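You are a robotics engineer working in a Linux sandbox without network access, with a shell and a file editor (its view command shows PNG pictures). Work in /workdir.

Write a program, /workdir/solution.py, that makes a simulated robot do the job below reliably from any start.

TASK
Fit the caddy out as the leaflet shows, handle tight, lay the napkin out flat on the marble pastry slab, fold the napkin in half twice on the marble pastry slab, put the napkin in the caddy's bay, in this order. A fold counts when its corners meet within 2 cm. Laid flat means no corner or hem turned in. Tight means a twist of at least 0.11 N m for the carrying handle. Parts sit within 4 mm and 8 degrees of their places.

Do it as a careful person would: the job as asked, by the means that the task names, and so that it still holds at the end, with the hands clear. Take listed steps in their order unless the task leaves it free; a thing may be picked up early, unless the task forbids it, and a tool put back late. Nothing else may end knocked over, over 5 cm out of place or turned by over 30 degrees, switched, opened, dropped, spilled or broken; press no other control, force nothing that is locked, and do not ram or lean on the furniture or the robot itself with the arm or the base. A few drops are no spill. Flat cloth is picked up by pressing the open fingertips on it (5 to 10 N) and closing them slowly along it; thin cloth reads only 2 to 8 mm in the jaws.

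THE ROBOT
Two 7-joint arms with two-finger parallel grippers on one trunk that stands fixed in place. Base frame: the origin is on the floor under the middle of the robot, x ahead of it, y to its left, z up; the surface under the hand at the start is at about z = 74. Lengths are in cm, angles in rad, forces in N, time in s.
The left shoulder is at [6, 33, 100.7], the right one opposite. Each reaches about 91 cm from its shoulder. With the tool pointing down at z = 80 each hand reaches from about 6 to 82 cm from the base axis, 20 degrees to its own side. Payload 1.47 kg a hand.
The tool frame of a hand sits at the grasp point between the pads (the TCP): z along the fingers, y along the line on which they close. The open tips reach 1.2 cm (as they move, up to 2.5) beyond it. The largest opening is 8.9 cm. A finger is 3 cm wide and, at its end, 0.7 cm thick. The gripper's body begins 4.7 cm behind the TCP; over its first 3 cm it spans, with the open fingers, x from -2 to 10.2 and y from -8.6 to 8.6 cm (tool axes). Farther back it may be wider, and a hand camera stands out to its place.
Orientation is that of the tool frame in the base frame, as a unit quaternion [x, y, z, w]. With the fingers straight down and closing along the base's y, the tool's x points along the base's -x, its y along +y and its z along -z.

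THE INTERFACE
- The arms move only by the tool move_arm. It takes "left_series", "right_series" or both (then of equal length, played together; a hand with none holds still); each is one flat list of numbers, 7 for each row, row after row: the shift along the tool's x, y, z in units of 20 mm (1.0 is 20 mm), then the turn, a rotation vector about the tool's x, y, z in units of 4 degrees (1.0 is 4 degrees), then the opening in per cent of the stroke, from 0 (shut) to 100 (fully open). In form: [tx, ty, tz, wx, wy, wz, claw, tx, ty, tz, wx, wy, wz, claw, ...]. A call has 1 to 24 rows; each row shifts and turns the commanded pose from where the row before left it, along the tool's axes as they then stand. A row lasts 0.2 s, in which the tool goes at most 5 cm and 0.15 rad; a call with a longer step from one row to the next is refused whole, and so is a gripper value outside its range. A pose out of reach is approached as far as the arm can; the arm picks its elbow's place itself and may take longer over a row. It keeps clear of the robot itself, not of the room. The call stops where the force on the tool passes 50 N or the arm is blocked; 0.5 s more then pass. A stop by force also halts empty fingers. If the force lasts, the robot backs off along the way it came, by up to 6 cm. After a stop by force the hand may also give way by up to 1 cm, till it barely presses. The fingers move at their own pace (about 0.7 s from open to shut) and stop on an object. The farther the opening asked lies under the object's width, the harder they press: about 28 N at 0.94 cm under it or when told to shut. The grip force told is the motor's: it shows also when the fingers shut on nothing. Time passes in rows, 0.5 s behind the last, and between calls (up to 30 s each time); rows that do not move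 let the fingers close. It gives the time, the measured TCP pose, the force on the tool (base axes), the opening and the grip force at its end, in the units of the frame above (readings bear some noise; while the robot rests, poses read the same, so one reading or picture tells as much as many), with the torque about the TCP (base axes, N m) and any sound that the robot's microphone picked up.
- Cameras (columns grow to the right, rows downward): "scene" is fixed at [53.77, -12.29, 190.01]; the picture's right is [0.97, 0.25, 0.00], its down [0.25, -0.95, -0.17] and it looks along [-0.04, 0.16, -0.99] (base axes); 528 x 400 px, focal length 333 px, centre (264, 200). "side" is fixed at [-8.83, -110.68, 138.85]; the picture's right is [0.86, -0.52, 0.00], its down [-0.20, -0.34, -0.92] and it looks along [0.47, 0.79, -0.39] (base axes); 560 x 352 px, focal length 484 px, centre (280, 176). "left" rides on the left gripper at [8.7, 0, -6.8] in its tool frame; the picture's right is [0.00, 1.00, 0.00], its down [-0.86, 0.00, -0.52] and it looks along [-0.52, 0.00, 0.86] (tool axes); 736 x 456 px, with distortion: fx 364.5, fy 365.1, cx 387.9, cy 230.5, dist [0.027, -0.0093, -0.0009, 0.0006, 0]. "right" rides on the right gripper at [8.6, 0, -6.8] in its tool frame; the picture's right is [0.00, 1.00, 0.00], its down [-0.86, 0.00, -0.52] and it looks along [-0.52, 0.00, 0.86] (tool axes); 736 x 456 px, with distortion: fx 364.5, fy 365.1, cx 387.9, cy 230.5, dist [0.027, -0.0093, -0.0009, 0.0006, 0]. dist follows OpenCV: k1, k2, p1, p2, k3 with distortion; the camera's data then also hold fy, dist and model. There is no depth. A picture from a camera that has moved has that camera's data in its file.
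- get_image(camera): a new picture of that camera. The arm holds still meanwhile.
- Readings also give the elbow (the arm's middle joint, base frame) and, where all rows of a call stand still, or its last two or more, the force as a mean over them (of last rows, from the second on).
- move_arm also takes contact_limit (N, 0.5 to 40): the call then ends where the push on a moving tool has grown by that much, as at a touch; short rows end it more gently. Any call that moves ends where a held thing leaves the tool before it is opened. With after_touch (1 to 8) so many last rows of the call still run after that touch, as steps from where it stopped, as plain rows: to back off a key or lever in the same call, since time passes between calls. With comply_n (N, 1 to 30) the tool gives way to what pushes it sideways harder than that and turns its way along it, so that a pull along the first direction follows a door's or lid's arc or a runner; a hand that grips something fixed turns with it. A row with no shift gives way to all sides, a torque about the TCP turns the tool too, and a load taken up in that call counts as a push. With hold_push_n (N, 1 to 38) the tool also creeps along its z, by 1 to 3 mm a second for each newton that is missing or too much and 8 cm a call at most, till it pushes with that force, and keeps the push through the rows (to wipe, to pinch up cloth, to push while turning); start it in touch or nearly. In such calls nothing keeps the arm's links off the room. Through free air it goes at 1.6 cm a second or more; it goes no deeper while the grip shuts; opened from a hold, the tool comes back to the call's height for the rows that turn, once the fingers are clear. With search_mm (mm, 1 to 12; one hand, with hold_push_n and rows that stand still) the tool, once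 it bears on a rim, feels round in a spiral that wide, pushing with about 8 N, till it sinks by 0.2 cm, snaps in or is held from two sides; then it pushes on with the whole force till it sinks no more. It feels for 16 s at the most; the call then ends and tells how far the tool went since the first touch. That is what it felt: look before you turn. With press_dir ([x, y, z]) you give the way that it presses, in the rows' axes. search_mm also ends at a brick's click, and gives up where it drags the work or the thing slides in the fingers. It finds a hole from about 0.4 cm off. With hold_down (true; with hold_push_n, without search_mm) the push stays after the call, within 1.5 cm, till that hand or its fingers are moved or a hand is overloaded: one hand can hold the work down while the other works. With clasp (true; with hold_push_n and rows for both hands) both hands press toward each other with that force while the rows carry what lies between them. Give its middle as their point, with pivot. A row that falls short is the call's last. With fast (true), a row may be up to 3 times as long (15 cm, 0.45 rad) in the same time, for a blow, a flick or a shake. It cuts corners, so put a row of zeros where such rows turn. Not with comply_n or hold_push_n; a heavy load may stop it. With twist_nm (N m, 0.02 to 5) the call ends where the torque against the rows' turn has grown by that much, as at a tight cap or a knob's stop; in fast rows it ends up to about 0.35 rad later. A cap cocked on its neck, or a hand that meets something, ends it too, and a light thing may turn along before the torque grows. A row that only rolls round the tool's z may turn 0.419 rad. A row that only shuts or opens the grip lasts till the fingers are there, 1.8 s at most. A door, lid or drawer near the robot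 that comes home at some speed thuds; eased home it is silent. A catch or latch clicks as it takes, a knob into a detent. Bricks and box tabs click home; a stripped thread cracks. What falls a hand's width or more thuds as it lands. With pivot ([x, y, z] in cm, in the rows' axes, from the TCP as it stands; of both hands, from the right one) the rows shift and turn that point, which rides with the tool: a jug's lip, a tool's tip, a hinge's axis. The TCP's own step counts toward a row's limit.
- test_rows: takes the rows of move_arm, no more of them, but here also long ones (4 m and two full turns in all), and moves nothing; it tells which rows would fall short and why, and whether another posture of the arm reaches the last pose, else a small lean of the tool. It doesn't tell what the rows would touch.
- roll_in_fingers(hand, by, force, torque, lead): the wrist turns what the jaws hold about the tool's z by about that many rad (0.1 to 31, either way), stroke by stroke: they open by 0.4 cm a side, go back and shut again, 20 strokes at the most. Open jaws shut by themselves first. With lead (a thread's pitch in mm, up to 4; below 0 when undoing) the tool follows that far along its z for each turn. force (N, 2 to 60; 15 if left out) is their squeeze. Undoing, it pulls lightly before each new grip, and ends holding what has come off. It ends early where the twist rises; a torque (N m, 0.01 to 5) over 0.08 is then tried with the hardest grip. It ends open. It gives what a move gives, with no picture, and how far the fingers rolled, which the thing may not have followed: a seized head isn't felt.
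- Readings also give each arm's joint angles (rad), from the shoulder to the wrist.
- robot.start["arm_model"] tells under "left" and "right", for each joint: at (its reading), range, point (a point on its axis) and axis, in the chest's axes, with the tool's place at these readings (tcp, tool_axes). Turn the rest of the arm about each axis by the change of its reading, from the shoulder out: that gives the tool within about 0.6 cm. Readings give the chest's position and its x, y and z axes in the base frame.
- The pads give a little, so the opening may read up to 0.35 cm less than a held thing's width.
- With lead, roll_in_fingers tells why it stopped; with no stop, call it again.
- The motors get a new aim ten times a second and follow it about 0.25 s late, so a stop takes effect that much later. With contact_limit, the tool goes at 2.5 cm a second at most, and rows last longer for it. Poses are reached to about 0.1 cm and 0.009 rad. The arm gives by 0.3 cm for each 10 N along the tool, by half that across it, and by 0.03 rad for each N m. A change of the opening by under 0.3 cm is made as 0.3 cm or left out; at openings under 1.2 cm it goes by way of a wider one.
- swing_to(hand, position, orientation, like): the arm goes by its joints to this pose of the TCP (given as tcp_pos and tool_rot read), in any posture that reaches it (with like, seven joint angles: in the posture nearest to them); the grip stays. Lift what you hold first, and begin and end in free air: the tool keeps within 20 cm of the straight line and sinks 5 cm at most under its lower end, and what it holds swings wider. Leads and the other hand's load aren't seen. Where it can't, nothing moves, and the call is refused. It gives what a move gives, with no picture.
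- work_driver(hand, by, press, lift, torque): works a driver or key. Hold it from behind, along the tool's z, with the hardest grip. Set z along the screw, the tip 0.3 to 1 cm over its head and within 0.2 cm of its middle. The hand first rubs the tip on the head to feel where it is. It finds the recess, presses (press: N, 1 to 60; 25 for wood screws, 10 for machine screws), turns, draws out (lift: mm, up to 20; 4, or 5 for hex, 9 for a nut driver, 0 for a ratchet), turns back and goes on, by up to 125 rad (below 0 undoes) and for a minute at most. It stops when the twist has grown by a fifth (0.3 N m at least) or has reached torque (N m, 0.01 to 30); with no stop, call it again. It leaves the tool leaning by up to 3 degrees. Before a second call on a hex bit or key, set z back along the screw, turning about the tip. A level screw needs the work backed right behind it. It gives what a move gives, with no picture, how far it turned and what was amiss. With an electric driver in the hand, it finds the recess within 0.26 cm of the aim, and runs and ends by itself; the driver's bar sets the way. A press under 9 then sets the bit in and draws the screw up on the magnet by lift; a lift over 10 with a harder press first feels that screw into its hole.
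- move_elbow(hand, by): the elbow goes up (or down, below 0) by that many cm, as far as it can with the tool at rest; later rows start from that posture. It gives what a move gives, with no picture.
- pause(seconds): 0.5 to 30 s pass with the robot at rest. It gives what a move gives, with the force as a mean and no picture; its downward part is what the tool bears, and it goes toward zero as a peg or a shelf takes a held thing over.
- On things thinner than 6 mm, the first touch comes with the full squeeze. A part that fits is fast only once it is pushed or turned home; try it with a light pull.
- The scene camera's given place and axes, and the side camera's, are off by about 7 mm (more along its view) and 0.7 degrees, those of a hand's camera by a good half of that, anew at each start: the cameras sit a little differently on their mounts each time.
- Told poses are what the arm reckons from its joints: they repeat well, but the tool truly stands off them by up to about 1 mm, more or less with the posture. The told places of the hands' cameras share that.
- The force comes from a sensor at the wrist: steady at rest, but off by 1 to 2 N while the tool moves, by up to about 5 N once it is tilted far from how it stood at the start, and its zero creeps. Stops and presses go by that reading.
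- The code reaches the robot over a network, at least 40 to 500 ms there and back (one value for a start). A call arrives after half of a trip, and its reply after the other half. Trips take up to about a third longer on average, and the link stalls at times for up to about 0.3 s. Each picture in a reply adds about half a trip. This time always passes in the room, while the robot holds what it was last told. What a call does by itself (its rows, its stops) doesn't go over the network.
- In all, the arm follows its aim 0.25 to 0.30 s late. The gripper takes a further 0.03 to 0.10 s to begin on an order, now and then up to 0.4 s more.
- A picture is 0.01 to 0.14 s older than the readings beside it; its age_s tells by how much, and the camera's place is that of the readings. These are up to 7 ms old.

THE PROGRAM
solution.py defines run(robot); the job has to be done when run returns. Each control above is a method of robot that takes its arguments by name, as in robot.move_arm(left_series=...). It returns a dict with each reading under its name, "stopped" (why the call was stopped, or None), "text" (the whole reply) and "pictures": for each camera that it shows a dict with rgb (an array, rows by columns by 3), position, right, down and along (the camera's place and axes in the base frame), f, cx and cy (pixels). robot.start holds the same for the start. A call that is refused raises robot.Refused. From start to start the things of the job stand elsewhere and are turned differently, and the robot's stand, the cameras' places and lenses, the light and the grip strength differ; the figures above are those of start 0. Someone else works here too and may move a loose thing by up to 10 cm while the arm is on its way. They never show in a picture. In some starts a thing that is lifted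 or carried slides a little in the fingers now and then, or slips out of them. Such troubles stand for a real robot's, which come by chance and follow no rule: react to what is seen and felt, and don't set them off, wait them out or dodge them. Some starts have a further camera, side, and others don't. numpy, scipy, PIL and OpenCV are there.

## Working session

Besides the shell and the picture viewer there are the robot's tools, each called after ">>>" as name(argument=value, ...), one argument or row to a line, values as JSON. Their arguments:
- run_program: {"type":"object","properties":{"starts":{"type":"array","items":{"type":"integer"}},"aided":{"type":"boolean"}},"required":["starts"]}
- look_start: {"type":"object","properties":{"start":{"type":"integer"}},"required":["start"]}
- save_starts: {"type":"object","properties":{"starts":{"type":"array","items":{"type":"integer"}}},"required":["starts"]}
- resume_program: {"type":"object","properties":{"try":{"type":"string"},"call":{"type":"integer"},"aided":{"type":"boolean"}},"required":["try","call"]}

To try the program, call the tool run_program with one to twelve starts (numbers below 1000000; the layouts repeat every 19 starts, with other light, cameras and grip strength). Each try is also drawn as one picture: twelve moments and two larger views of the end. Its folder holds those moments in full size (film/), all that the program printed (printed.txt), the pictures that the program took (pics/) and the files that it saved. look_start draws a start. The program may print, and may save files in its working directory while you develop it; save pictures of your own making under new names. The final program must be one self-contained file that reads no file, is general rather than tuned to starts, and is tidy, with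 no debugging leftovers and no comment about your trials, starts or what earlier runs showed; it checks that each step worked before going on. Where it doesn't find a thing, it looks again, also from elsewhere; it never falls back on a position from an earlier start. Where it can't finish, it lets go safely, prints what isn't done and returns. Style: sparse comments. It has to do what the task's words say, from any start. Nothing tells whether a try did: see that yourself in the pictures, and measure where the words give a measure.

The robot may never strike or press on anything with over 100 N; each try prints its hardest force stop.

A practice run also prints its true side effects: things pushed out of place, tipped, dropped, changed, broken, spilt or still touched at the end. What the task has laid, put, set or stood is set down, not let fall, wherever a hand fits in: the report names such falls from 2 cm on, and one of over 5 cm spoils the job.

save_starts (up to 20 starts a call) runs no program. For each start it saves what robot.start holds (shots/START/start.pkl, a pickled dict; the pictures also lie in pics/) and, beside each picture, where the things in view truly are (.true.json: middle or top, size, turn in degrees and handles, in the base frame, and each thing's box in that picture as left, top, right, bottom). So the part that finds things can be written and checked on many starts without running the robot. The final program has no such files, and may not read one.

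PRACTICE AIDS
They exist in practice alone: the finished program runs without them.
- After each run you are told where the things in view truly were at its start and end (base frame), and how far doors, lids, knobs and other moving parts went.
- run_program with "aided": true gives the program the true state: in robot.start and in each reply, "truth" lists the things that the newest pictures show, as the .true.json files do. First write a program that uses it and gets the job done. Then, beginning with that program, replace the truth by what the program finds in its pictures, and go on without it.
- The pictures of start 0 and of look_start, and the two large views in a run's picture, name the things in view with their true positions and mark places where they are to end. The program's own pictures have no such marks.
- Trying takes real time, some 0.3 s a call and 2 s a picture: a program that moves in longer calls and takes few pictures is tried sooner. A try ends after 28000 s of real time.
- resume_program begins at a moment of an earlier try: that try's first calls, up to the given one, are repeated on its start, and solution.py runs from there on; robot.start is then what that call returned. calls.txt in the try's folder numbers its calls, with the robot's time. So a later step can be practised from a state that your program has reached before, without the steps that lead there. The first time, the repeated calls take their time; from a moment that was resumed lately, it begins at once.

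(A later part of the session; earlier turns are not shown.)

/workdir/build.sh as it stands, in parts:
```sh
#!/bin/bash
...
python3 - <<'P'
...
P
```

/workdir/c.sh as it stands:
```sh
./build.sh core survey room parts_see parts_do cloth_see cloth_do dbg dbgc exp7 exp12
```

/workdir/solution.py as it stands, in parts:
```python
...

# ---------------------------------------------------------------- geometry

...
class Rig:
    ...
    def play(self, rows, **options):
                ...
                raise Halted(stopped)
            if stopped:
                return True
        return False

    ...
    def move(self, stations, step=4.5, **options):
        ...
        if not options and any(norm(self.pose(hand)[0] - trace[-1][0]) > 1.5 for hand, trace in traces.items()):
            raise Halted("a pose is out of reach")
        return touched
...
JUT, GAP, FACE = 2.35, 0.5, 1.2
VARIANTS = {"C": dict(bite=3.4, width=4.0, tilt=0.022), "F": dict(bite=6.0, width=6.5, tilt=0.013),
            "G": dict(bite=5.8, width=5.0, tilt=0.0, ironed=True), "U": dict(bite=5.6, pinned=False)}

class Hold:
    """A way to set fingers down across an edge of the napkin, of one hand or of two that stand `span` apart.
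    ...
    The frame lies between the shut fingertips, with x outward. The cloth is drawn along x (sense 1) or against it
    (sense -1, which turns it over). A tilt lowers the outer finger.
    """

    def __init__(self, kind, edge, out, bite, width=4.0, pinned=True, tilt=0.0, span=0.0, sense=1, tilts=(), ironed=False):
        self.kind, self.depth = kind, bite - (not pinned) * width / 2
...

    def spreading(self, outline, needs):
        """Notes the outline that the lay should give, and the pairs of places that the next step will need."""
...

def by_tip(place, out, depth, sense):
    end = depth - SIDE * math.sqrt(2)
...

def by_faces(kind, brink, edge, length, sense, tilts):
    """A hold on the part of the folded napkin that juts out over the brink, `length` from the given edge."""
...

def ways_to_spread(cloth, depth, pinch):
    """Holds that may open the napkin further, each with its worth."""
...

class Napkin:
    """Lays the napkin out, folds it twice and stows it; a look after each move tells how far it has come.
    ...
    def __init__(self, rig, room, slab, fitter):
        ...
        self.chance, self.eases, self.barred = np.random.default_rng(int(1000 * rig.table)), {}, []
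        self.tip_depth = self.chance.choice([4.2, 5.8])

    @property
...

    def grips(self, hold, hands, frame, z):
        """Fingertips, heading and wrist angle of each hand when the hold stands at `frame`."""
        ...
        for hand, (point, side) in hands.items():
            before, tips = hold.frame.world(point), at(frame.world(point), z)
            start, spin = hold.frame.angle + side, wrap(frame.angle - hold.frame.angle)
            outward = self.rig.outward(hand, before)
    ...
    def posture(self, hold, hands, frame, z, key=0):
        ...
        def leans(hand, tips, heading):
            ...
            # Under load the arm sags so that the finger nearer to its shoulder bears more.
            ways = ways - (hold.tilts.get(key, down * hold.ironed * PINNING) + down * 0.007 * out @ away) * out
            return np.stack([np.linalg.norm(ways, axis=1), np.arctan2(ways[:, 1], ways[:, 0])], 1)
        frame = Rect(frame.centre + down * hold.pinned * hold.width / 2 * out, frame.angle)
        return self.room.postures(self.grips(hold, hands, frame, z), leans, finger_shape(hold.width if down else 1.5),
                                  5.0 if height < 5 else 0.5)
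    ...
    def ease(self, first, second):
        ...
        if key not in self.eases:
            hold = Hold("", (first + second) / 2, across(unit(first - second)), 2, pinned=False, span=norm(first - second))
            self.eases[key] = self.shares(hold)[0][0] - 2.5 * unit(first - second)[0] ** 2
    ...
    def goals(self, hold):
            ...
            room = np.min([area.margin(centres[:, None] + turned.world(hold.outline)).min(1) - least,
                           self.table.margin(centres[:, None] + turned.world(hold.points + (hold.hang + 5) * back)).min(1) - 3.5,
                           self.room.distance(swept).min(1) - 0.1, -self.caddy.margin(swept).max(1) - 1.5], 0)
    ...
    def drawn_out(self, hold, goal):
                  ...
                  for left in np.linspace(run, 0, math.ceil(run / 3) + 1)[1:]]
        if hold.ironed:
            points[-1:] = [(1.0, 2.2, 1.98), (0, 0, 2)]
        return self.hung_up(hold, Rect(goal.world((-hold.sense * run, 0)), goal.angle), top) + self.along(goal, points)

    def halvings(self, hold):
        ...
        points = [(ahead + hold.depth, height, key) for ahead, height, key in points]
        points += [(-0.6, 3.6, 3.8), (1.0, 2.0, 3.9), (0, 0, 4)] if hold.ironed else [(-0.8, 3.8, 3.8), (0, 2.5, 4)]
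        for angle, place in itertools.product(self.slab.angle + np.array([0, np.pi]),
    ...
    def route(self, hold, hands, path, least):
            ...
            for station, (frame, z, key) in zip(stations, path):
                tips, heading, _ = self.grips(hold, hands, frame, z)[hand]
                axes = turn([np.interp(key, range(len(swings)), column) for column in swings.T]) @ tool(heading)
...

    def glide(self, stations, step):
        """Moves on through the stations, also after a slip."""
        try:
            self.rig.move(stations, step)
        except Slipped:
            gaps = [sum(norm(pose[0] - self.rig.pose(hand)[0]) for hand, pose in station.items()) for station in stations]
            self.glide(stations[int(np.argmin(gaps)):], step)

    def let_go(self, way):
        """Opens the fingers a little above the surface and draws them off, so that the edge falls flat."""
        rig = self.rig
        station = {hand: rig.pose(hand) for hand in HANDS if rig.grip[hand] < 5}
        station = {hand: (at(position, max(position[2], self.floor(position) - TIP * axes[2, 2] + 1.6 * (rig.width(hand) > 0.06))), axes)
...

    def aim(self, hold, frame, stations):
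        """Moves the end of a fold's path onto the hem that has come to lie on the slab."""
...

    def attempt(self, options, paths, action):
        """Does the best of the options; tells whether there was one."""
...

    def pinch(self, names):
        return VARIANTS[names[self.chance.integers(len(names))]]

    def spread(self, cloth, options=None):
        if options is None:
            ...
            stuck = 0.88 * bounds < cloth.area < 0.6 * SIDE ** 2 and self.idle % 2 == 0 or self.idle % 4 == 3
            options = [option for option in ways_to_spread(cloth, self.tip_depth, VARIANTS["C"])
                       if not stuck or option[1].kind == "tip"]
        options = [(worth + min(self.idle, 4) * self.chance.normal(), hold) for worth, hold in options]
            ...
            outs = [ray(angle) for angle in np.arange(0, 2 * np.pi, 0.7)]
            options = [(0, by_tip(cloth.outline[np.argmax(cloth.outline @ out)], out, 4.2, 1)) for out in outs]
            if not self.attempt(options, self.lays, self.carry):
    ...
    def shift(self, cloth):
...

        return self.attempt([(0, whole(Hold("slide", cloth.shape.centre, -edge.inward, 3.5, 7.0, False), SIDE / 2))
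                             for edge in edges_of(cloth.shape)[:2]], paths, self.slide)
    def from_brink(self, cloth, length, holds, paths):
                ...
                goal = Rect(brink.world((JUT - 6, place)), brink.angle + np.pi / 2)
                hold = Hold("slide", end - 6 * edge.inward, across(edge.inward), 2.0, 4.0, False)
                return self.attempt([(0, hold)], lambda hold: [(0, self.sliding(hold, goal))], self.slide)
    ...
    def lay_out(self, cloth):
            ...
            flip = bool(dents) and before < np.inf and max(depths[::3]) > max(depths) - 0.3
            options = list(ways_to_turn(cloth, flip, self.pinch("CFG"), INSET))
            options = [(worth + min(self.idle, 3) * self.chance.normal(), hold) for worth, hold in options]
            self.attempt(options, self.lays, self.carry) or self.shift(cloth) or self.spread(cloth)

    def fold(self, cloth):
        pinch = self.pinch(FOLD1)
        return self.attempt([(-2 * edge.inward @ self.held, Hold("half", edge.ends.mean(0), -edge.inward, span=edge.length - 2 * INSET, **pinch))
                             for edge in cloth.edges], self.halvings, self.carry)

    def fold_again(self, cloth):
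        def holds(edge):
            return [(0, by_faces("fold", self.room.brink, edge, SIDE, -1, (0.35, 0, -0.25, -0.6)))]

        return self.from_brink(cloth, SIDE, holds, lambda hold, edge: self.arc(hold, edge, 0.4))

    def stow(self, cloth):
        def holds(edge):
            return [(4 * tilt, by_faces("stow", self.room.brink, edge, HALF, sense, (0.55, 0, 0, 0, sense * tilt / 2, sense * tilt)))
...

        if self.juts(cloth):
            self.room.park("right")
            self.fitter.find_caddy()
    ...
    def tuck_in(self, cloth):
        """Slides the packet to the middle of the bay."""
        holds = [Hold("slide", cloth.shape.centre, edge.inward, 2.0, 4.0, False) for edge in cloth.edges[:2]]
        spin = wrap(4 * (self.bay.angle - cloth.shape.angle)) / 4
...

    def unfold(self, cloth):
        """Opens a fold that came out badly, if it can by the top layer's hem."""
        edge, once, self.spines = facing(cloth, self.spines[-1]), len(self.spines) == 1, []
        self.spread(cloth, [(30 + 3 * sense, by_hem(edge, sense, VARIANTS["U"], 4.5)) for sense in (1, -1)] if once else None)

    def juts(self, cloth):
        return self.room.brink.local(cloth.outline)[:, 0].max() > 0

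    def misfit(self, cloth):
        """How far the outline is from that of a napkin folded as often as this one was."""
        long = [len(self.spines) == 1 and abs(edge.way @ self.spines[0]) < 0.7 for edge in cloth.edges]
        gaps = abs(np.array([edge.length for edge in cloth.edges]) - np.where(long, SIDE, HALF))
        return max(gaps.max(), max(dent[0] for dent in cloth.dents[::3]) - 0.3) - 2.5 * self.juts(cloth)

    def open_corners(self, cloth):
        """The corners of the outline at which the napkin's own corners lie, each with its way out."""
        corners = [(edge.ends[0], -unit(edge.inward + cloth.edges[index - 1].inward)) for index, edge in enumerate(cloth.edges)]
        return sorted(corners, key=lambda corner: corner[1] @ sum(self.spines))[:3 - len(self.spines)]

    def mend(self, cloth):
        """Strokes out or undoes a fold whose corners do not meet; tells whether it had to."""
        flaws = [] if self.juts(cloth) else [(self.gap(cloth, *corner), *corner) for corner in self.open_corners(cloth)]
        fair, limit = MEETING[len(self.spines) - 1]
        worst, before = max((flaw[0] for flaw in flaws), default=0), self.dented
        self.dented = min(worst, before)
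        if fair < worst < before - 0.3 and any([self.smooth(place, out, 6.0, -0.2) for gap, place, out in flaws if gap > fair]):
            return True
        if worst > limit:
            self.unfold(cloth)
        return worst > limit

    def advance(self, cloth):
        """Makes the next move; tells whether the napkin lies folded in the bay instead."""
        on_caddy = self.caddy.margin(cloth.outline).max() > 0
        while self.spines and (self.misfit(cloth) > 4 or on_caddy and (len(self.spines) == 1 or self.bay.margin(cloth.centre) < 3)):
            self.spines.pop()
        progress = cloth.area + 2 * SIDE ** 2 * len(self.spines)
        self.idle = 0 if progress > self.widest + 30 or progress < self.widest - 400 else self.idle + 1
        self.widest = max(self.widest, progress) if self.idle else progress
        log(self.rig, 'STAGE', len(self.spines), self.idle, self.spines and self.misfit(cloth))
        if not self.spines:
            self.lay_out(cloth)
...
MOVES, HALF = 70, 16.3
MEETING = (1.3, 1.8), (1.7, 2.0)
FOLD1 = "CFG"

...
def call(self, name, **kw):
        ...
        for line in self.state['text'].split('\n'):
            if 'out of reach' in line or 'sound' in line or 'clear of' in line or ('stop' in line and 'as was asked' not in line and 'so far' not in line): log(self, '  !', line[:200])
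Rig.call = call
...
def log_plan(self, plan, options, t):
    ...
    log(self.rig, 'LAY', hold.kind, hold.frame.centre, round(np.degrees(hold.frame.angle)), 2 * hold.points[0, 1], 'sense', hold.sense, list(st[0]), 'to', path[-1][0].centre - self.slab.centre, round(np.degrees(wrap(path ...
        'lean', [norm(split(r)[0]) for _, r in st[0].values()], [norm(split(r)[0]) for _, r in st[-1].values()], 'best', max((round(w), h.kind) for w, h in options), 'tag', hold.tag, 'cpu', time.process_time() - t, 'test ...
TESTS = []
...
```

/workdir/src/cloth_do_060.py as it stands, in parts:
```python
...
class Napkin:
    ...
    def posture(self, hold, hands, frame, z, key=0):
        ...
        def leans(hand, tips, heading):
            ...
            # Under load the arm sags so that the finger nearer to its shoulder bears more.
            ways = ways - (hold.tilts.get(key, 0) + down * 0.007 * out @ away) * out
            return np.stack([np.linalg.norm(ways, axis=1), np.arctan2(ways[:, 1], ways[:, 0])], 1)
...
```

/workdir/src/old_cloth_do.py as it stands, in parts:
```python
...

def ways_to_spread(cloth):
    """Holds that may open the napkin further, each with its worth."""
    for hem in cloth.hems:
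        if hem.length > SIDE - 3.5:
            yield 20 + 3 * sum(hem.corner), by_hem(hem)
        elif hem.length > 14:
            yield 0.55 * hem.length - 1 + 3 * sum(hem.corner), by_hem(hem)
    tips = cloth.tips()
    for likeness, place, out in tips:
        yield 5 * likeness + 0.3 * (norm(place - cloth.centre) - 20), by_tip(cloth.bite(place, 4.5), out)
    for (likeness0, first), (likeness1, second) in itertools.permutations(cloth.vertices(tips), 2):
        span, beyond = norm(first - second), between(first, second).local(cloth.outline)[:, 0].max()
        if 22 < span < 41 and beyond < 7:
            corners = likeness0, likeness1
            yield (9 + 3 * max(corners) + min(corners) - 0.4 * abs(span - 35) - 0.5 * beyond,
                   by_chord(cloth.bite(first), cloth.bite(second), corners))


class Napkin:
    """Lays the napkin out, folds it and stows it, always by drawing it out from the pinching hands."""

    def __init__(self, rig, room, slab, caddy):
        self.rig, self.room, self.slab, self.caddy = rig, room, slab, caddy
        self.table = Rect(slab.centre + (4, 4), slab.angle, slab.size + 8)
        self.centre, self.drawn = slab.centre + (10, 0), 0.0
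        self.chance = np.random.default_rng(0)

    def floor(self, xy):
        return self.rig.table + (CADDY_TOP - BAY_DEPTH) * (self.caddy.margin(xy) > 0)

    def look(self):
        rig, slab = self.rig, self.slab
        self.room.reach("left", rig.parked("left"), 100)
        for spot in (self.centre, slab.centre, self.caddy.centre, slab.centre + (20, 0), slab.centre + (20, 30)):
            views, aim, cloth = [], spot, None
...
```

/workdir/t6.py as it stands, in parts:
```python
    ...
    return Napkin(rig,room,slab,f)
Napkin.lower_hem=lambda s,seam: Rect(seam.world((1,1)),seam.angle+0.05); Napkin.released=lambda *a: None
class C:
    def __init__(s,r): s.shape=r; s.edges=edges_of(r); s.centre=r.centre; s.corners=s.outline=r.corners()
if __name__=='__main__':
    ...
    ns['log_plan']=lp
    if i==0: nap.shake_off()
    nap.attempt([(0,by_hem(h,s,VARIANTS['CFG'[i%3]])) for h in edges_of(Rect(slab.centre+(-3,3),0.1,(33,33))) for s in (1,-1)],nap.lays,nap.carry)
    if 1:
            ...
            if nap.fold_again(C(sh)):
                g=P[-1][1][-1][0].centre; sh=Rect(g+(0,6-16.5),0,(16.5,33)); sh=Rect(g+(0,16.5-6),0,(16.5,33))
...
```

View /tmp/a.png

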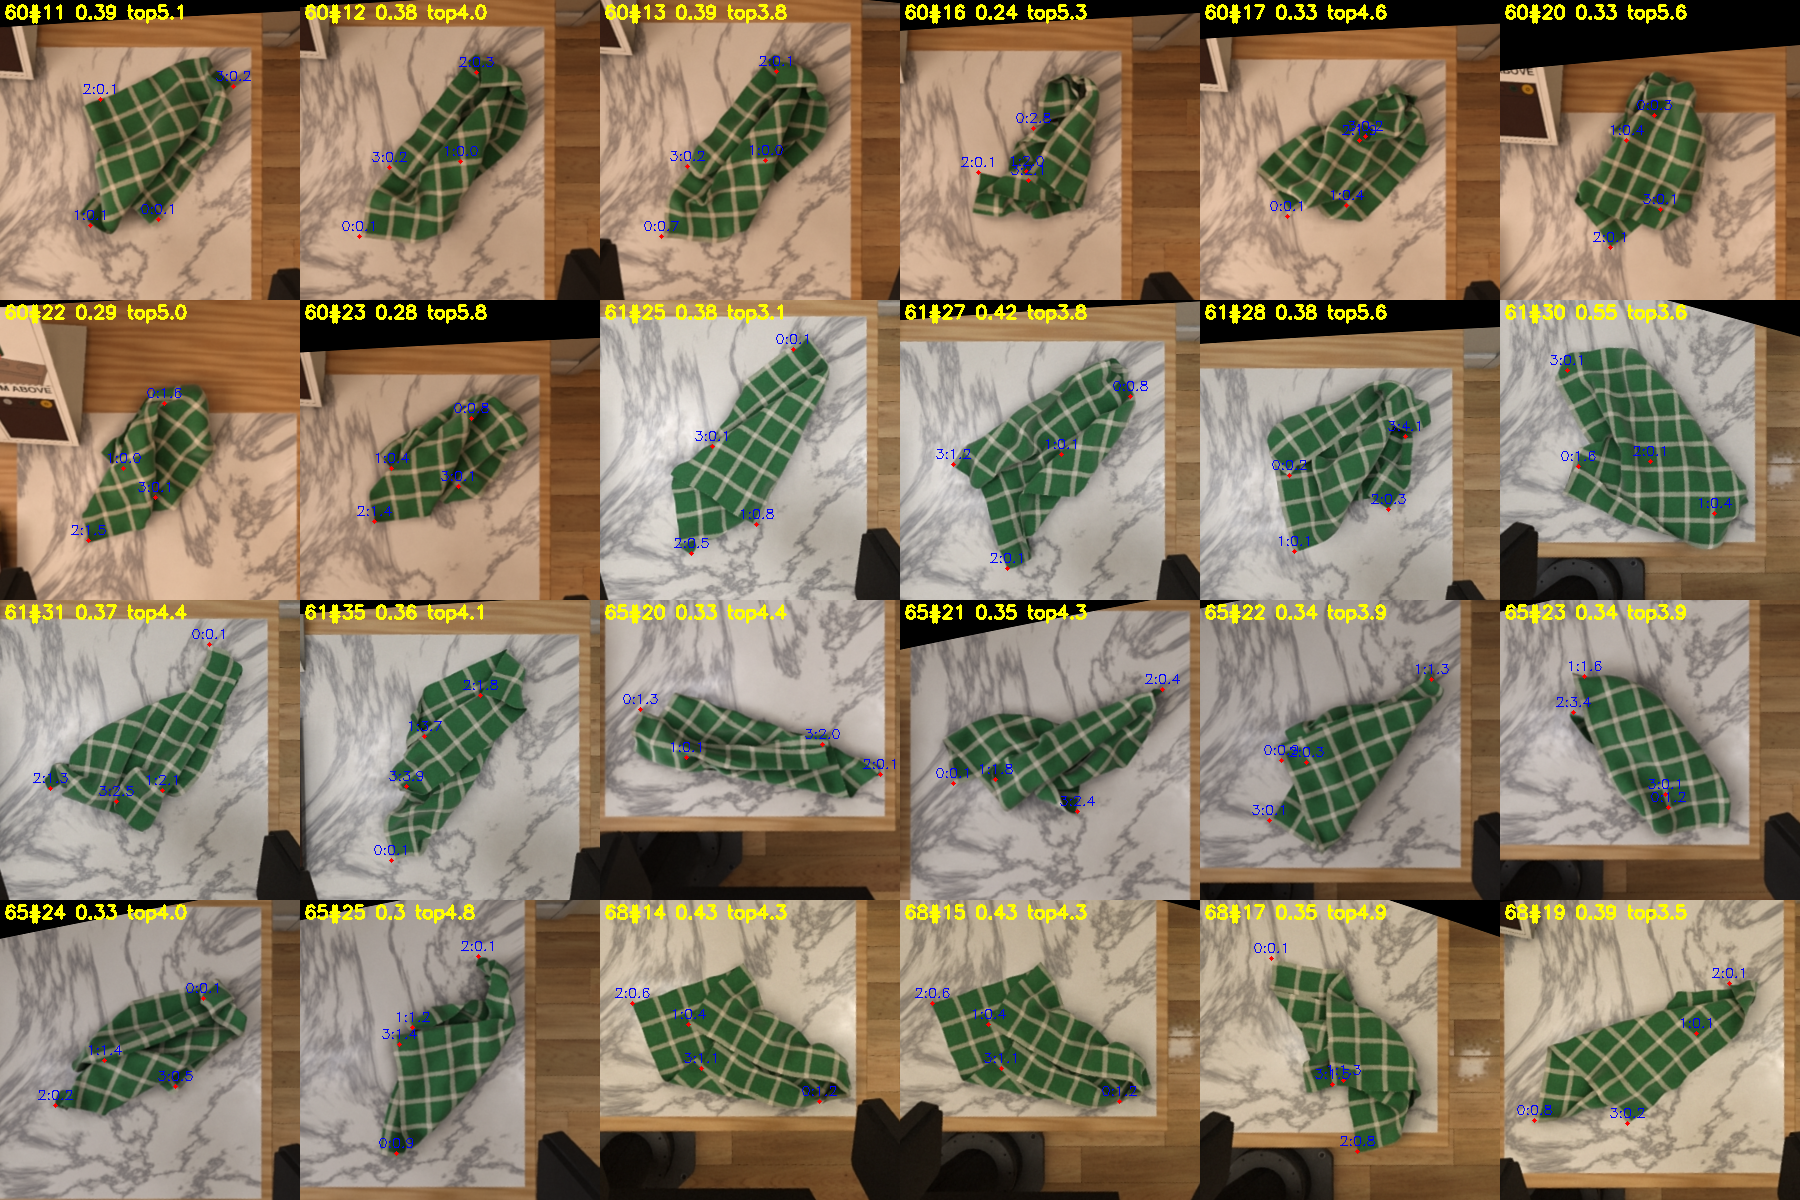

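```bash
cd /workdir; python3 - <<'E'
from ed import *
f='core'
sub(f,'''# ---------------------------------------------------------------- geometry''','''class Short(Halted):
    """A move that ended where an arm could reach no farther."""


# ---------------------------------------------------------------- geometry''')
sub(f,'''            if stopped:
                return True
        return False''','''            if stopped or "out of reach" in self.state["text"]:
                return bool(stopped)
        return False''')
sub(f,'raise Halted("a pose is out of reach")','raise Short("a pose is out of reach")')
f='cloth_do'
between(f,'VARIANTS = {','class Hold:','''BITE = 3.4
WIDEST = 28.5


''')
between(f,'    def __init__(self, kind, edge, out, bite','    def spreading(','''    def __init__(self, kind, edge, out, bite=BITE, width=4.0, pinned=True, tilt=0.022, span=0.0, sense=1, tilts=()):
        self.kind, self.depth = kind, bite - (not pinned) * width / 2
        self.frame = Rect(edge - self.depth * out, bearing(out))
        self.points = np.array([(0, span / 2), (0, -span / 2)] if span else [(0, 0)], float)
        self.width, self.pinned, self.span, self.sense = width, pinned, span, sense
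        self.tilts, self.by_faces = dict(enumerate((tilt, *tilts))), bool(tilts)
        self.stretch = max(WIDEST / span, 1) if kind == "chord" else 1
        self.tag = bite, width, pinned, tilt

''')
sub(f,'''    (sense -1, which turns it over). A tilt lowers the outer finger.''','''    (sense -1, which turns it over). A tilt lowers the outer finger. A chord is stretched once it hangs.''')
between(f,'def by_tip(','def by_faces(','''def by_tip(place, out, sense):
    depth = 4.2
    end = depth - SIDE * math.sqrt(2)
    return Hold("tip", place, out, depth + 2.3, 4.6, False, 0.004, sense=sense).spreading(
        [(depth, 0), (end + 17, 16), (end, 0), (end + 17, -16)],
        [[[(end + 3, 0), (end + 13, 10 * side)] for side in (-1, 1)]])


def by_chord(first, second, centre, sense):
    middle, out = (first + second) / 2, across(unit(first - second))
    out *= math.copysign(1, out @ (middle - centre))
    return whole(Hold("chord", middle + 2.3 * out, out, 4.6, 4.6, False, 0.004, norm(first - second), sense), 2.8)


def by_hem(hem, sense, inset=INSET, **pinch):
    span = min(hem.length, SIDE) - 2 * inset
    hold = Hold("hem" if hem.length > SIDE - 3.5 else "part", hem.ends.mean(0), -hem.inward, span=span, sense=sense, **pinch)
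    front = hold.depth - 0.4
    if hold.kind == "hem":
        return whole(hold, front)
    side = 1 if hem.corner[1] > hem.corner[0] else -1
    near = side * (span / 2 + inset)
    return hold.spreading(sheet(front, near - side * SIDE / 2), [[[(front - INSET, near), (front - SIDE + INSET, near)]]])


''')
between(f,'def ways_to_spread(','class Napkin:','''def ways_to_spread(cloth):
    """Holds that may open the napkin further, each with its worth."""
    tips = cloth.tips()[:5]
    for sense in (1, -1):
        for hem in cloth.hems:
            if hem.length > 13:
                worth = 20 + 5 * sum(hem.corner) if hem.length > SIDE - 3.5 else 0.55 * hem.length - 1 + 3 * sum(hem.corner)
                yield worth, by_hem(hem, sense)
        for likeness, place, out in tips:
            yield 5 * likeness + 0.3 * (norm(place - cloth.centre) - 20), by_tip(place, out, sense)
        for pair in itertools.combinations(tips, 2):
            first, second = (place - 3.8 * out for _, place, out in pair)
            if 12 < norm(first - second) < 38:
                worth = 6 + 5 * (pair[0][0] + pair[1][0]) - 5 * ramp(norm(first - second), 24, 30)
                yield worth, by_chord(first, second, cloth.centre, sense)


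def ways_to_turn(cloth, flip):
    """Holds that lay the nearly open napkin anew, by a hem with few dents."""
    dents = np.array([depth for depth, _, _ in cloth.dents] * 2)
    for index, edge in enumerate(cloth.edges):
        for sense in (1, -1):
            gaps = np.linalg.norm(cloth.outline[:, None] - np.linspace(*edge.ends, 7)[1:-1], axis=-1).min(0)
            yield (26 + 5 * sense * (-1 if flip else 1) - 0.75 * dents[3 * index:3 * index + 4].sum() - 2 * gaps.max(),
                   by_hem(edge, sense))


def narrowed(station, by):
    first, second = (position for position, _ in station.values())
    return {hand: (position + side * by / 2 * unit(second - first), axes)
            for side, (hand, (position, axes)) in zip((1, -1), station.items())}


''')
sub(f,'''        self.tip_depth = self.chance.choice([4.2, 5.8])
''','''        self.under, self.doubt, self.checked, self.undone = [], 0.0, False, 0
''')
sub(f,'''    def grips(self, hold, hands, frame, z):''','''    def grips(self, hold, hands, frame, z, key):''')
sub(f,'''at(frame.world(point), z)
''','''at(frame.world(point * (hold.stretch if key > 0.99 else 1)), z)
''')
sub(f,'hold.tilts.get(key, down * hold.ironed * PINNING)','hold.tilts.get(key, 0)')
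sub(f,'self.grips(hold, hands, frame, z), leans','self.grips(hold, hands, frame, z, key), leans')
sub(f,'self.grips(hold, hands, frame, z)[hand]','self.grips(hold, hands, frame, z, key)[hand]')
sub(f,'turned.world(hold.points + (hold.hang + 5) * back)','turned.world(hold.points * hold.stretch + (hold.hang + 5) * back)')
sub(f,'''across(unit(first - second)), 2, pinned=False, span''','''across(unit(first - second)), 2, 4, False, 0, span''')
sub(f,'''        if hold.ironed:
            points[-1:] = [(1.0, 2.2, 1.98), (0, 0, 2)]
''','')
sub(f,'[(-0.6, 3.6, 3.8), (1.0, 2.0, 3.9), (0, 0, 4)] if hold.ironed else [(-0.8','[(-0.8')
sub(f,'''cloth.shape.centre, -edge.inward, 3.5, 7.0, False)''','''cloth.shape.centre, -edge.inward, 3.5, 7.0, False, 0)''')
sub(f,'''across(edge.inward), 2.0, 4.0, False)''','''across(edge.inward), 2.0, 4.0, False, 0)''')
sub(f,'''cloth.shape.centre, edge.inward, 2.0, 4.0, False)''','''cloth.shape.centre, edge.inward, 2.0, 4.0, False, 0)''')
between(f,'    def glide(self','    def let_go(','''    def glide(self, stations, step):
        """Moves on through the stations, also after a slip or where an arm falls a little short."""
        while stations:
            try:
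                return self.rig.move(stations, step)
            except (Slipped, Short) as stop:
                gaps = [max(norm(pose[0] - self.rig.pose(hand)[0]) for hand, pose in station.items()) for station in stations]
                if isinstance(stop, Short) and min(gaps) > 7:
                    raise
                stations = stations[int(np.argmin(gaps)) + isinstance(stop, Short):]

''')
between(f,'    def aim(self','    def attempt(','''    def tauten(self, hold, stations):
        """Draws the hands apart until the cloth between them is taut; gives the stations for that span."""
        rig, taut = self.rig, False
        self.glide([narrowed(stations[0], hold.span * (hold.stretch - 1))], 4.5)
        with suppress(Slipped):
            taut = rig.move(stations[:1], 1.0, contact_limit=2.5)
        short = sum(norm(rig.pose(hand)[0] - position) for hand, (position, _) in stations[0].items())
        log(rig, 'TAUT', taut, hold.span, WIDEST - short, [rig.force(hand) for hand in HANDS], [rig.width(hand) for hand in HANDS])
        return [narrowed(station, short + 0.8 * taut) for station in stations]

    def aim(self, hold, frame, stations):
        """Moves the end of a fold's path onto the hem that has come to lie on the slab.

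        Sideways it goes only half of the way, since the lower layer is drawn along.
        """
        seam = Rect(frame.world((hold.depth, 0)), frame.angle)
        hem, flaw = trailing_hem([self.rig.look(hand) for hand in HANDS], seam, self.rig.table + 0.1, self.slab)
        self.under, self.doubt = hem.ends, 3 * np.clip(flaw - 0.6, 0, 1)
        log(self.rig, 'SEAM', seam.local(hem.ends), flaw); self.seen_hem(seam)
        angle = np.clip(wrap(bearing(-hem.inward) - seam.angle), -0.12, 0.12)
        found = Rect(seam.world(np.clip(seam.local(hem.ends.mean(0)) * (1, 0.5), -4, 4)), seam.angle + angle)
        return (Rect(found.world(seam.local(frame.centre)), found.angle),
                [{hand: (at(found.world(seam.local(position)), position[2]), turn(angle * UP) @ axes)
                  for hand, (position, axes) in station.items()} for station in stations])

    def carry(self, hold, path, stations):
        """Pinches the cloth up and takes it along the path."""
        def upto(key):
            return next(i for i, point in enumerate(path, 1) if point[2] > key - 0.01)

        if hold.by_faces:
            self.grasp(hold, stations[0])
        else:
            self.rub([self.opened(hold, stations[0], width) for width in np.linspace(hold.width, 0, int(hold.width / 0.4))], 7)
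        hands, step, self.dented = list(stations[0]), 3.0 if hold.by_faces else 4.5, np.inf
        trial, hung, frame = 3 + (hold.kind == "stow"), upto(4 if hold.kind == "stow" else 1), path[-1][0]
        if self.holding(hold, hands):
            self.glide(stations[1:trial], step)
            if self.holding(hold, hands):
                self.glide(stations[trial:hung + (hold.stretch == 1)], step)
                rest = stations[hung + 1:] if hold.stretch == 1 else self.tauten(hold, stations[hung:])
                if hold.kind != "fold":
                    self.rig.call("pause", seconds=1.0)
                step = {"stow": 2.0, "half": 2.5}.get(hold.kind, step)
                if hold.kind == "half":
                    self.glide(stations[hung + 1:upto(3) + 1], step)
                    frame, rest = self.aim(hold, frame, stations[upto(3):])
                self.glide(rest, step)
                self.holding(hold, hands)
                return self.finish(hold, frame)
            self.glide([{hand: (position + 2.5 * UP, axes) for hand, (position, axes) in station.items()}
                        for station in stations[trial - 2::-1]], step)
        self.let_go(np.zeros(2))

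    def finish(self, hold, frame):
        """Lets go at the end of a path, and strokes out the edge that was held."""
        way = hold.sense * ray(frame.angle)
        self.centre = frame.centre - {"half": 4, "fold": 5, "stow": 5, "tip": 20}.get(hold.kind, 14) * way
        carried = [hold.frame.axes @ spine * (hold.sense, 1) @ frame.axes for spine in self.spines]
        self.spines = {"half": [-way], "fold": self.spines + [-way], "stow": carried}.get(hold.kind, [])
        self.held, self.checked = way * (hold.kind == "hem"), False
        self.barred.clear()
        self.let_go(way)
        self.released(hold, frame)
        if hold.kind in ("hem", "half"):
            self.smooth(frame.centre + hold.depth * way, way, 7.8, 0.3, hold.span)

''')
between(f,'    def pinch(self, names)','    def spread(','')
sub(f,'''            options = [option for option in ways_to_spread(cloth, self.tip_depth, VARIANTS["C"])
                       if not stuck or option[1].kind == "tip"]''','''            options = [option for option in ways_to_spread(cloth) if not stuck or option[1].kind == "tip"]''')
sub(f,'out, 4.2, 1)) for out in outs]','out, 1)) for out in outs]')
sub(f,'''            options = list(ways_to_turn(cloth, flip, self.pinch("CFG"), INSET))
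            options = [(worth + min(self.idle, 3) * self.chance.normal(), hold) for worth, hold in options]''','''            options = [(worth + min(self.idle, 3) * self.chance.normal(), hold) for worth, hold in ways_to_turn(cloth, flip)]''')
between(f,'    def fold(self, cloth)','    def stow(','''    def fold(self, cloth):
        return self.attempt([(-2 * edge.inward @ self.held, Hold("half", edge.ends.mean(0), -edge.inward, span=edge.length - 2 * INSET))
                             for edge in cloth.edges], self.halvings, self.carry)

    def fold_again(self, cloth):
        def holds(edge):
            return [(0, by_faces("fold", self.room.brink, edge, SIDE, -1, (0.35, 0, -0.25, -0.6)))]

        index = min(self.open_corners(cloth), key=lambda index: self.room.brink.local(cloth.corners[index])[0])
        self.under, self.doubt = [cloth.top_corner(index)[0], cloth.dents[3 * index][1]], 0.0
        return self.from_brink(cloth, SIDE, holds, lambda hold, edge: self.arc(hold, edge, 0.8))

''')
sub(f,'''        if self.juts(cloth):
            self.room.park("right")''','''        self.under = []
        if self.juts(cloth):
            self.room.park("right")''')
between(f,'    def unfold(self','    def juts(','''    def unfold(self, cloth):
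        """Opens a fold that came out badly, if it can by the top layer's hem."""
        options = None
        if len(self.spines) == 1:
            edge = facing(cloth, self.spines[0])
            tops = sorted((cloth.top_corner(index) for index in self.open_corners(cloth)), key=lambda top: top[0] @ edge.way)
            hem = Hem(*(end + (np.clip((top - end) @ edge.inward, 0, 4) + 2.5 * (match < 0.75)) * edge.inward
                        for end, (top, match) in zip(edge.ends, tops)))
            options = [(30 + 3 * sense, by_hem(hem, sense, 4.5, bite=6.2, pinned=False, tilt=0)) for sense in (1, -1)]
        self.spines, self.undone = [], self.undone + 1
        self.spread(cloth, options)

''')
between(f,'    def open_corners(self','    def advance(','''    def open_corners(self, cloth):
        """The corners of the outline at which the napkin's own corners lie."""
        return np.argsort(cloth.corners @ sum(self.spines))[:3 - len(self.spines)]

    def gap(self, cloth, index):
        """How far apart the layers' corners lie there, from the top one, the outline and what was seen beneath."""
        top, match = cloth.top_corner(index)
        corners = [top, cloth.dents[3 * index][1]] + [point for point in self.under if norm(point - top) < 9]
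        gap = max(norm(a - b) for a, b in itertools.combinations(corners, 2)) + 6 * max(0.85 - match, 0) + self.doubt
        self.seen_gap(cloth, index, gap, corners, match)
        return gap

    def mend(self, cloth):
        """Strokes out or undoes a fold whose corners do not meet; tells whether it had to."""
        gaps = {} if self.checked or self.juts(cloth) else {index: self.gap(cloth, index) for index in self.open_corners(cloth)}
        fair, limit = MEETING[len(self.spines) - 1]
        worst, before = max(gaps.values(), default=0), self.dented
        self.dented = min(worst, before)
        if fair < worst < min(before - 0.3, 4) and any([self.smooth(*cloth.dents[3 * index][1:], 6.0, -0.2)
                                                        for index, gap in gaps.items() if gap > fair]):
            return True
        self.checked = worst < limit + 0.1 * self.undone
        if not self.checked:
            self.unfold(cloth)
        return not self.spines

''')
sub(f,'''MEETING = (1.3, 1.8), (1.7, 2.0)
FOLD1 = "CFG"''','''MEETING = (1.4, 2.1), (1.9, 2.4)''')
E
cat > src/exp13.py <<'E'

def corners_now(self):
    return np.array(TRUTH['napkin']['own_corners'])
def seen_gap(self, cloth, index, est, corners, match):
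    if 'napkin' not in TRUTH: return log(self.rig, 'GAP', NPIC[0], len(self.spines), est, est)
    q = corners_now(self); place = cloth.corners[index]; R = np.array([cloth.edges[index].way, -cloth.edges[index - 1].way])
    if abs(R[0] @ self.spines[-1]) < 0.7: R = R[::-1]
    q = q[np.argsort(np.linalg.norm(q[:, :2] - place, axis=1))[:2 * len(self.spines)]]; q = q[np.argsort(-q[:, 2])]
    gap = max(norm(a - b) for a, b in itertools.combinations(q, 2))
    log(self.rig, 'GAP', NPIC[0], len(self.spines), gap, est, 'm', match, 'doubt', self.doubt, 'seen', np.round((np.array(corners) - place) @ R.T, 1), 'q', np.round(at((q[:, :2] - place) @ R.T, q[:, 2] - 74), 1))
Napkin.seen_gap = seen_gap
ORDER = [None]
def seen_hem(self, seam):
    if 'napkin' not in TRUTH: return
    q = corners_now(self); order = np.argsort(q[:, 2]); local = seam.local(q)
    ORDER[0] = [i for pair in (order[:2], order[2:]) for i in sorted(pair, key=lambda i: local[i, 1])]
    log(self.rig, 'HEM', NPIC[0], seam.centre, np.degrees(seam.angle), np.round(at(local, q[:, 2] - 74)[ORDER[0]], 1))
Napkin.seen_hem = seen_hem
def released(self, hold, frame):
    if hold.kind in ('half', 'fold') and 'napkin' in TRUTH:
        self.rig.picture('right'); q = corners_now(self)
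        local = at(Rect(frame.world((hold.sense * hold.depth, 0)), frame.angle + np.pi * (hold.sense < 0)).local(q), q[:, 2] - 74)
        local = local[ORDER[0]] if ORDER[0] is not None else local
        log(self.rig, 'RELEASED', NPIC[0], hold.kind, hold.sense, hold.tag[0], np.round(local, 1))
Napkin.released = released
_advance = Napkin.advance
def advance(self, cloth):
    t = self.rig.state['time_s']
    if t > CAP + 90 * len(self.spines): raise Failed('time cap')
    return _advance(self, cloth)
Napkin.advance = advance
CAP = 640
E
sed -i 's/exp12/exp13/' c.sh
python3 - <<'E'
from ed import *
sub('dbg',"log(self, '  !', line[:200])","log(self, '  !', line[:200], *[np.round(self.state[h + '_joint angles'], 1) for h in HANDS if 'reach' in line])")
sub('dbgc',"'tag', hold.tag,","'tag', hold.tag, 'q1', [round(self.rig.state[h + '_joint angles'][0], 1) for h in HANDS],")
E
./c.sh; grep -n "ironed\|VARIANTS\|tip_depth\|lower_hem" solution.py; python3 - <<'E'
import pickle
s=pickle.load(open('/workdir/shots/0/start.pkl','rb'))
for h in ('left','right'): print(s['arm_model'][h]['range'])
E
```

```text
[[-3.05433, 3.05433], [-2.02458, 2.05949], [-3.05433, 3.05433], [-0.05236, 3.15905], [-3.05433, 3.05433], [-1.65806, 3.10669], [-3.05433, 3.05433]]
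[[-3.05433, 3.05433], [-2.02458, 2.05949], [-3.05433, 3.05433], [-0.05236, 3.15905], [-3.05433, 3.05433], [-1.65806, 3.10669], [-3.05433, 3.05433]]
```

```bash
cd /workdir; python3 - <<'E'
s=open('t6.py').read()
s=s.replace("Napkin.lower_hem=lambda s,seam: Rect(seam.world((1,1)),seam.angle+0.05); Napkin.released=lambda *a: None","ns['trailing_hem']=lambda v,seam,z,slab: (Hem(*seam.world([(1,-16),(1.5,17)])),0.3); Napkin.released=lambda *a: None; Rig.look=lambda *a: None")
s=s.replace("s.corners=s.outline=r.corners()","s.corners=s.outline=r.corners(); s.top_corner=lambda i:(s.corners[i],0.9); s.dents=[(0,c,unit(c-r.centre)) for c in s.corners for _ in range(3)]")
s=s.replace("by_hem(h,s,VARIANTS['CFG'[i%3]])","by_hem(h,s)")
s=s.replace("    if i==0: nap.shake_off()","    if i==0: nap.shake_off()\n    nap.attempt([(0,by_chord(slab.centre+(-8,9),slab.centre+(3,-4),slab.centre+(3,3),s)) for s in (1,-1)],nap.lays,nap.carry)")
s=s.replace("            if nap.fold_again(C(sh)):\n                g=P","            if i%2: sp=nap.spines; nap.unfold(C(sh)); nap.spines=sp\n            if nap.fold_again(C(sh)):\n                g=P")
open('t6.py','w').write(s)
E
python3 t6.py 0 1 3 4 5 9 11 2>&1 | cut -c1-420
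```

```text
0 caddy -173 chord rl -139>-180 m6.0 l0.12/0.23/0.00 2s | hem lr 5>0 m3.5 l0.03/0.00/0.00 2s | slr | [2.5 2.5] | half lr 0>0 m2.7 l0.12/0.00/0.00 0s | slr | [ 2. -2.] | slide r 0>0 m7.0 l0.01/0.01/0.01 0s | fold r -90>90 m3.6 l1.20/0.08/0.60 0s | slide r 0>0 m7.0 l0.01/0.01/0.01 0s | stow r -90>-173 m3.5 l1.20/0.56/0.50 0s
1 caddy 100 chord rl -139>-180 m5.9 l0.12/0.23/0.00 2s | hem lr 5>-180 m3.0 l0.03/0.23/0.00 1s | srl | [-2.5 -1.5] | half rl -180>-180 m4.6 l0.02/0.04/0.00 0s | srl | [-2. -2.] | hem rl -180>-180 m3.4 l0.01/0.23/0.00 0s | srl | slide r 0>0 m7.0 l0.01/0.01/0.01 0s | fold r -90>90 m3.6 l1.20/0.08/0.60 0s | slide r 0>0 m7.0 l0.01/0.01/0.01 0s | stow r -90>99 m4.5 l1.20/0.00/0.38 0s
3 caddy -173 chord rl -139>-180 m2.7 l0.12/0.33/0.00 2s | hem rl -174>-180 m3.5 l0.02/0.33/0.00 2s | srl | [-3.5  2.5] | half rl -180>-180 m3.3 l0.02/0.12/0.00 0s | srl | [-6.  0.] | hem rl -180>-180 m5.9 l0.01/0.33/0.00 0s | srl | slide r 0>0 m7.0 l0.01/0.01/0.01 0s | fold r -90>90 m3.6 l1.20/0.08/0.60 0s | slide r 0>0 m7.0 l0.01/0.01/0.01 0s | stow r -90>6 m4.8 l1.20/0.00/0.31 0s
4 caddy 1 chord rl -139>-180 m2.7 l0.12/0.33/0.00 2s | hem rl -174>-180 m3.4 l0.02/0.33/0.00 2s | srl | [-3.5  2.5] | half rl -180>-180 m3.2 l0.02/0.12/0.00 0s | srl | [-6. -2.] | slide r 0>0 m7.0 l0.01/0.01/0.01 0s | fold r -90>90 m3.6 l1.20/0.08/0.60 0s | slide r 0>0 m7.0 l0.01/0.01/0.01 0s | stow r -90>0 m4.9 l1.20/0.00/0.29 0s
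5 caddy -91 chord rl -139>-180 m4.7 l0.12/0.33/0.00 3s | hem rl -174>-180 m6.9 l0.02/0.33/0.00 2s | srl | [-3.5  0.5] | half rl -180>-180 m3.6 l0.02/0.04/0.00 0s | srl | [-6.  0.] | hem rl -180>-180 m7.0 l0.01/0.33/0.00 0s | srl | slide r 0>0 m7.0 l0.01/0.01/0.01 0s | fold r -90>90 m3.6 l1.20/0.08/0.60 0s | slide r 0>0 m7.0 l0.01/0.01/0.01 0s | stow r -90>-91 m2.6 l1.20/0.56/0.50 0s
9 caddy 0 chord rl -139>-180 m4.0 l0.12/0.14/0.12 1s | hem rl -174>-90 m2.0 l0.02/0.17/0.23 0s | NONE | sr | sr | [-3.5 -2.5] | half rl -180>-180 m3.9 l0.02/0.00/0.00 0s | srl | [-6. -2.] | hem rl -180>-180 m6.6 l0.01/0.23/0.00 0s | srl | slide r 0>0 m7.0 l0.01/0.01/0.01 0s | fold r -90>90 m3.6 l1.20/0.08/0.60 0s | slide r 0>0 m7.0 l0.01/0.01/0.01 0s | stow r -90>-180 m3.5 l1.20/0.00/0.50 0s
11 caddy -94 chord rl -139>-180 m6.0 l0.12/0.33/0.00 3s | hem rl -174>-180 m6.9 l0.02/0.33/0.00 2s | srl | [-3.5  2.5] | half rl -180>-180 m6.9 l0.02/0.12/0.00 0s | srl | [-6.  0.] | hem rl -180>-180 m7.0 l0.01/0.33/0.00 0s | srl | slide r 0>0 m7.0 l0.01/0.01/0.01 0s | fold r -90>90 m3.6 l1.20/0.08/0.60 0s | slide r 0>0 m7.0 l0.01/0.01/0.01 0s | stow r -90>85 m4.9 l1.20/0.00/0.29 0s
```

```bash
cd /workdir; cp solution.py /tmp/sol062.py
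```

```text
(no output)
```

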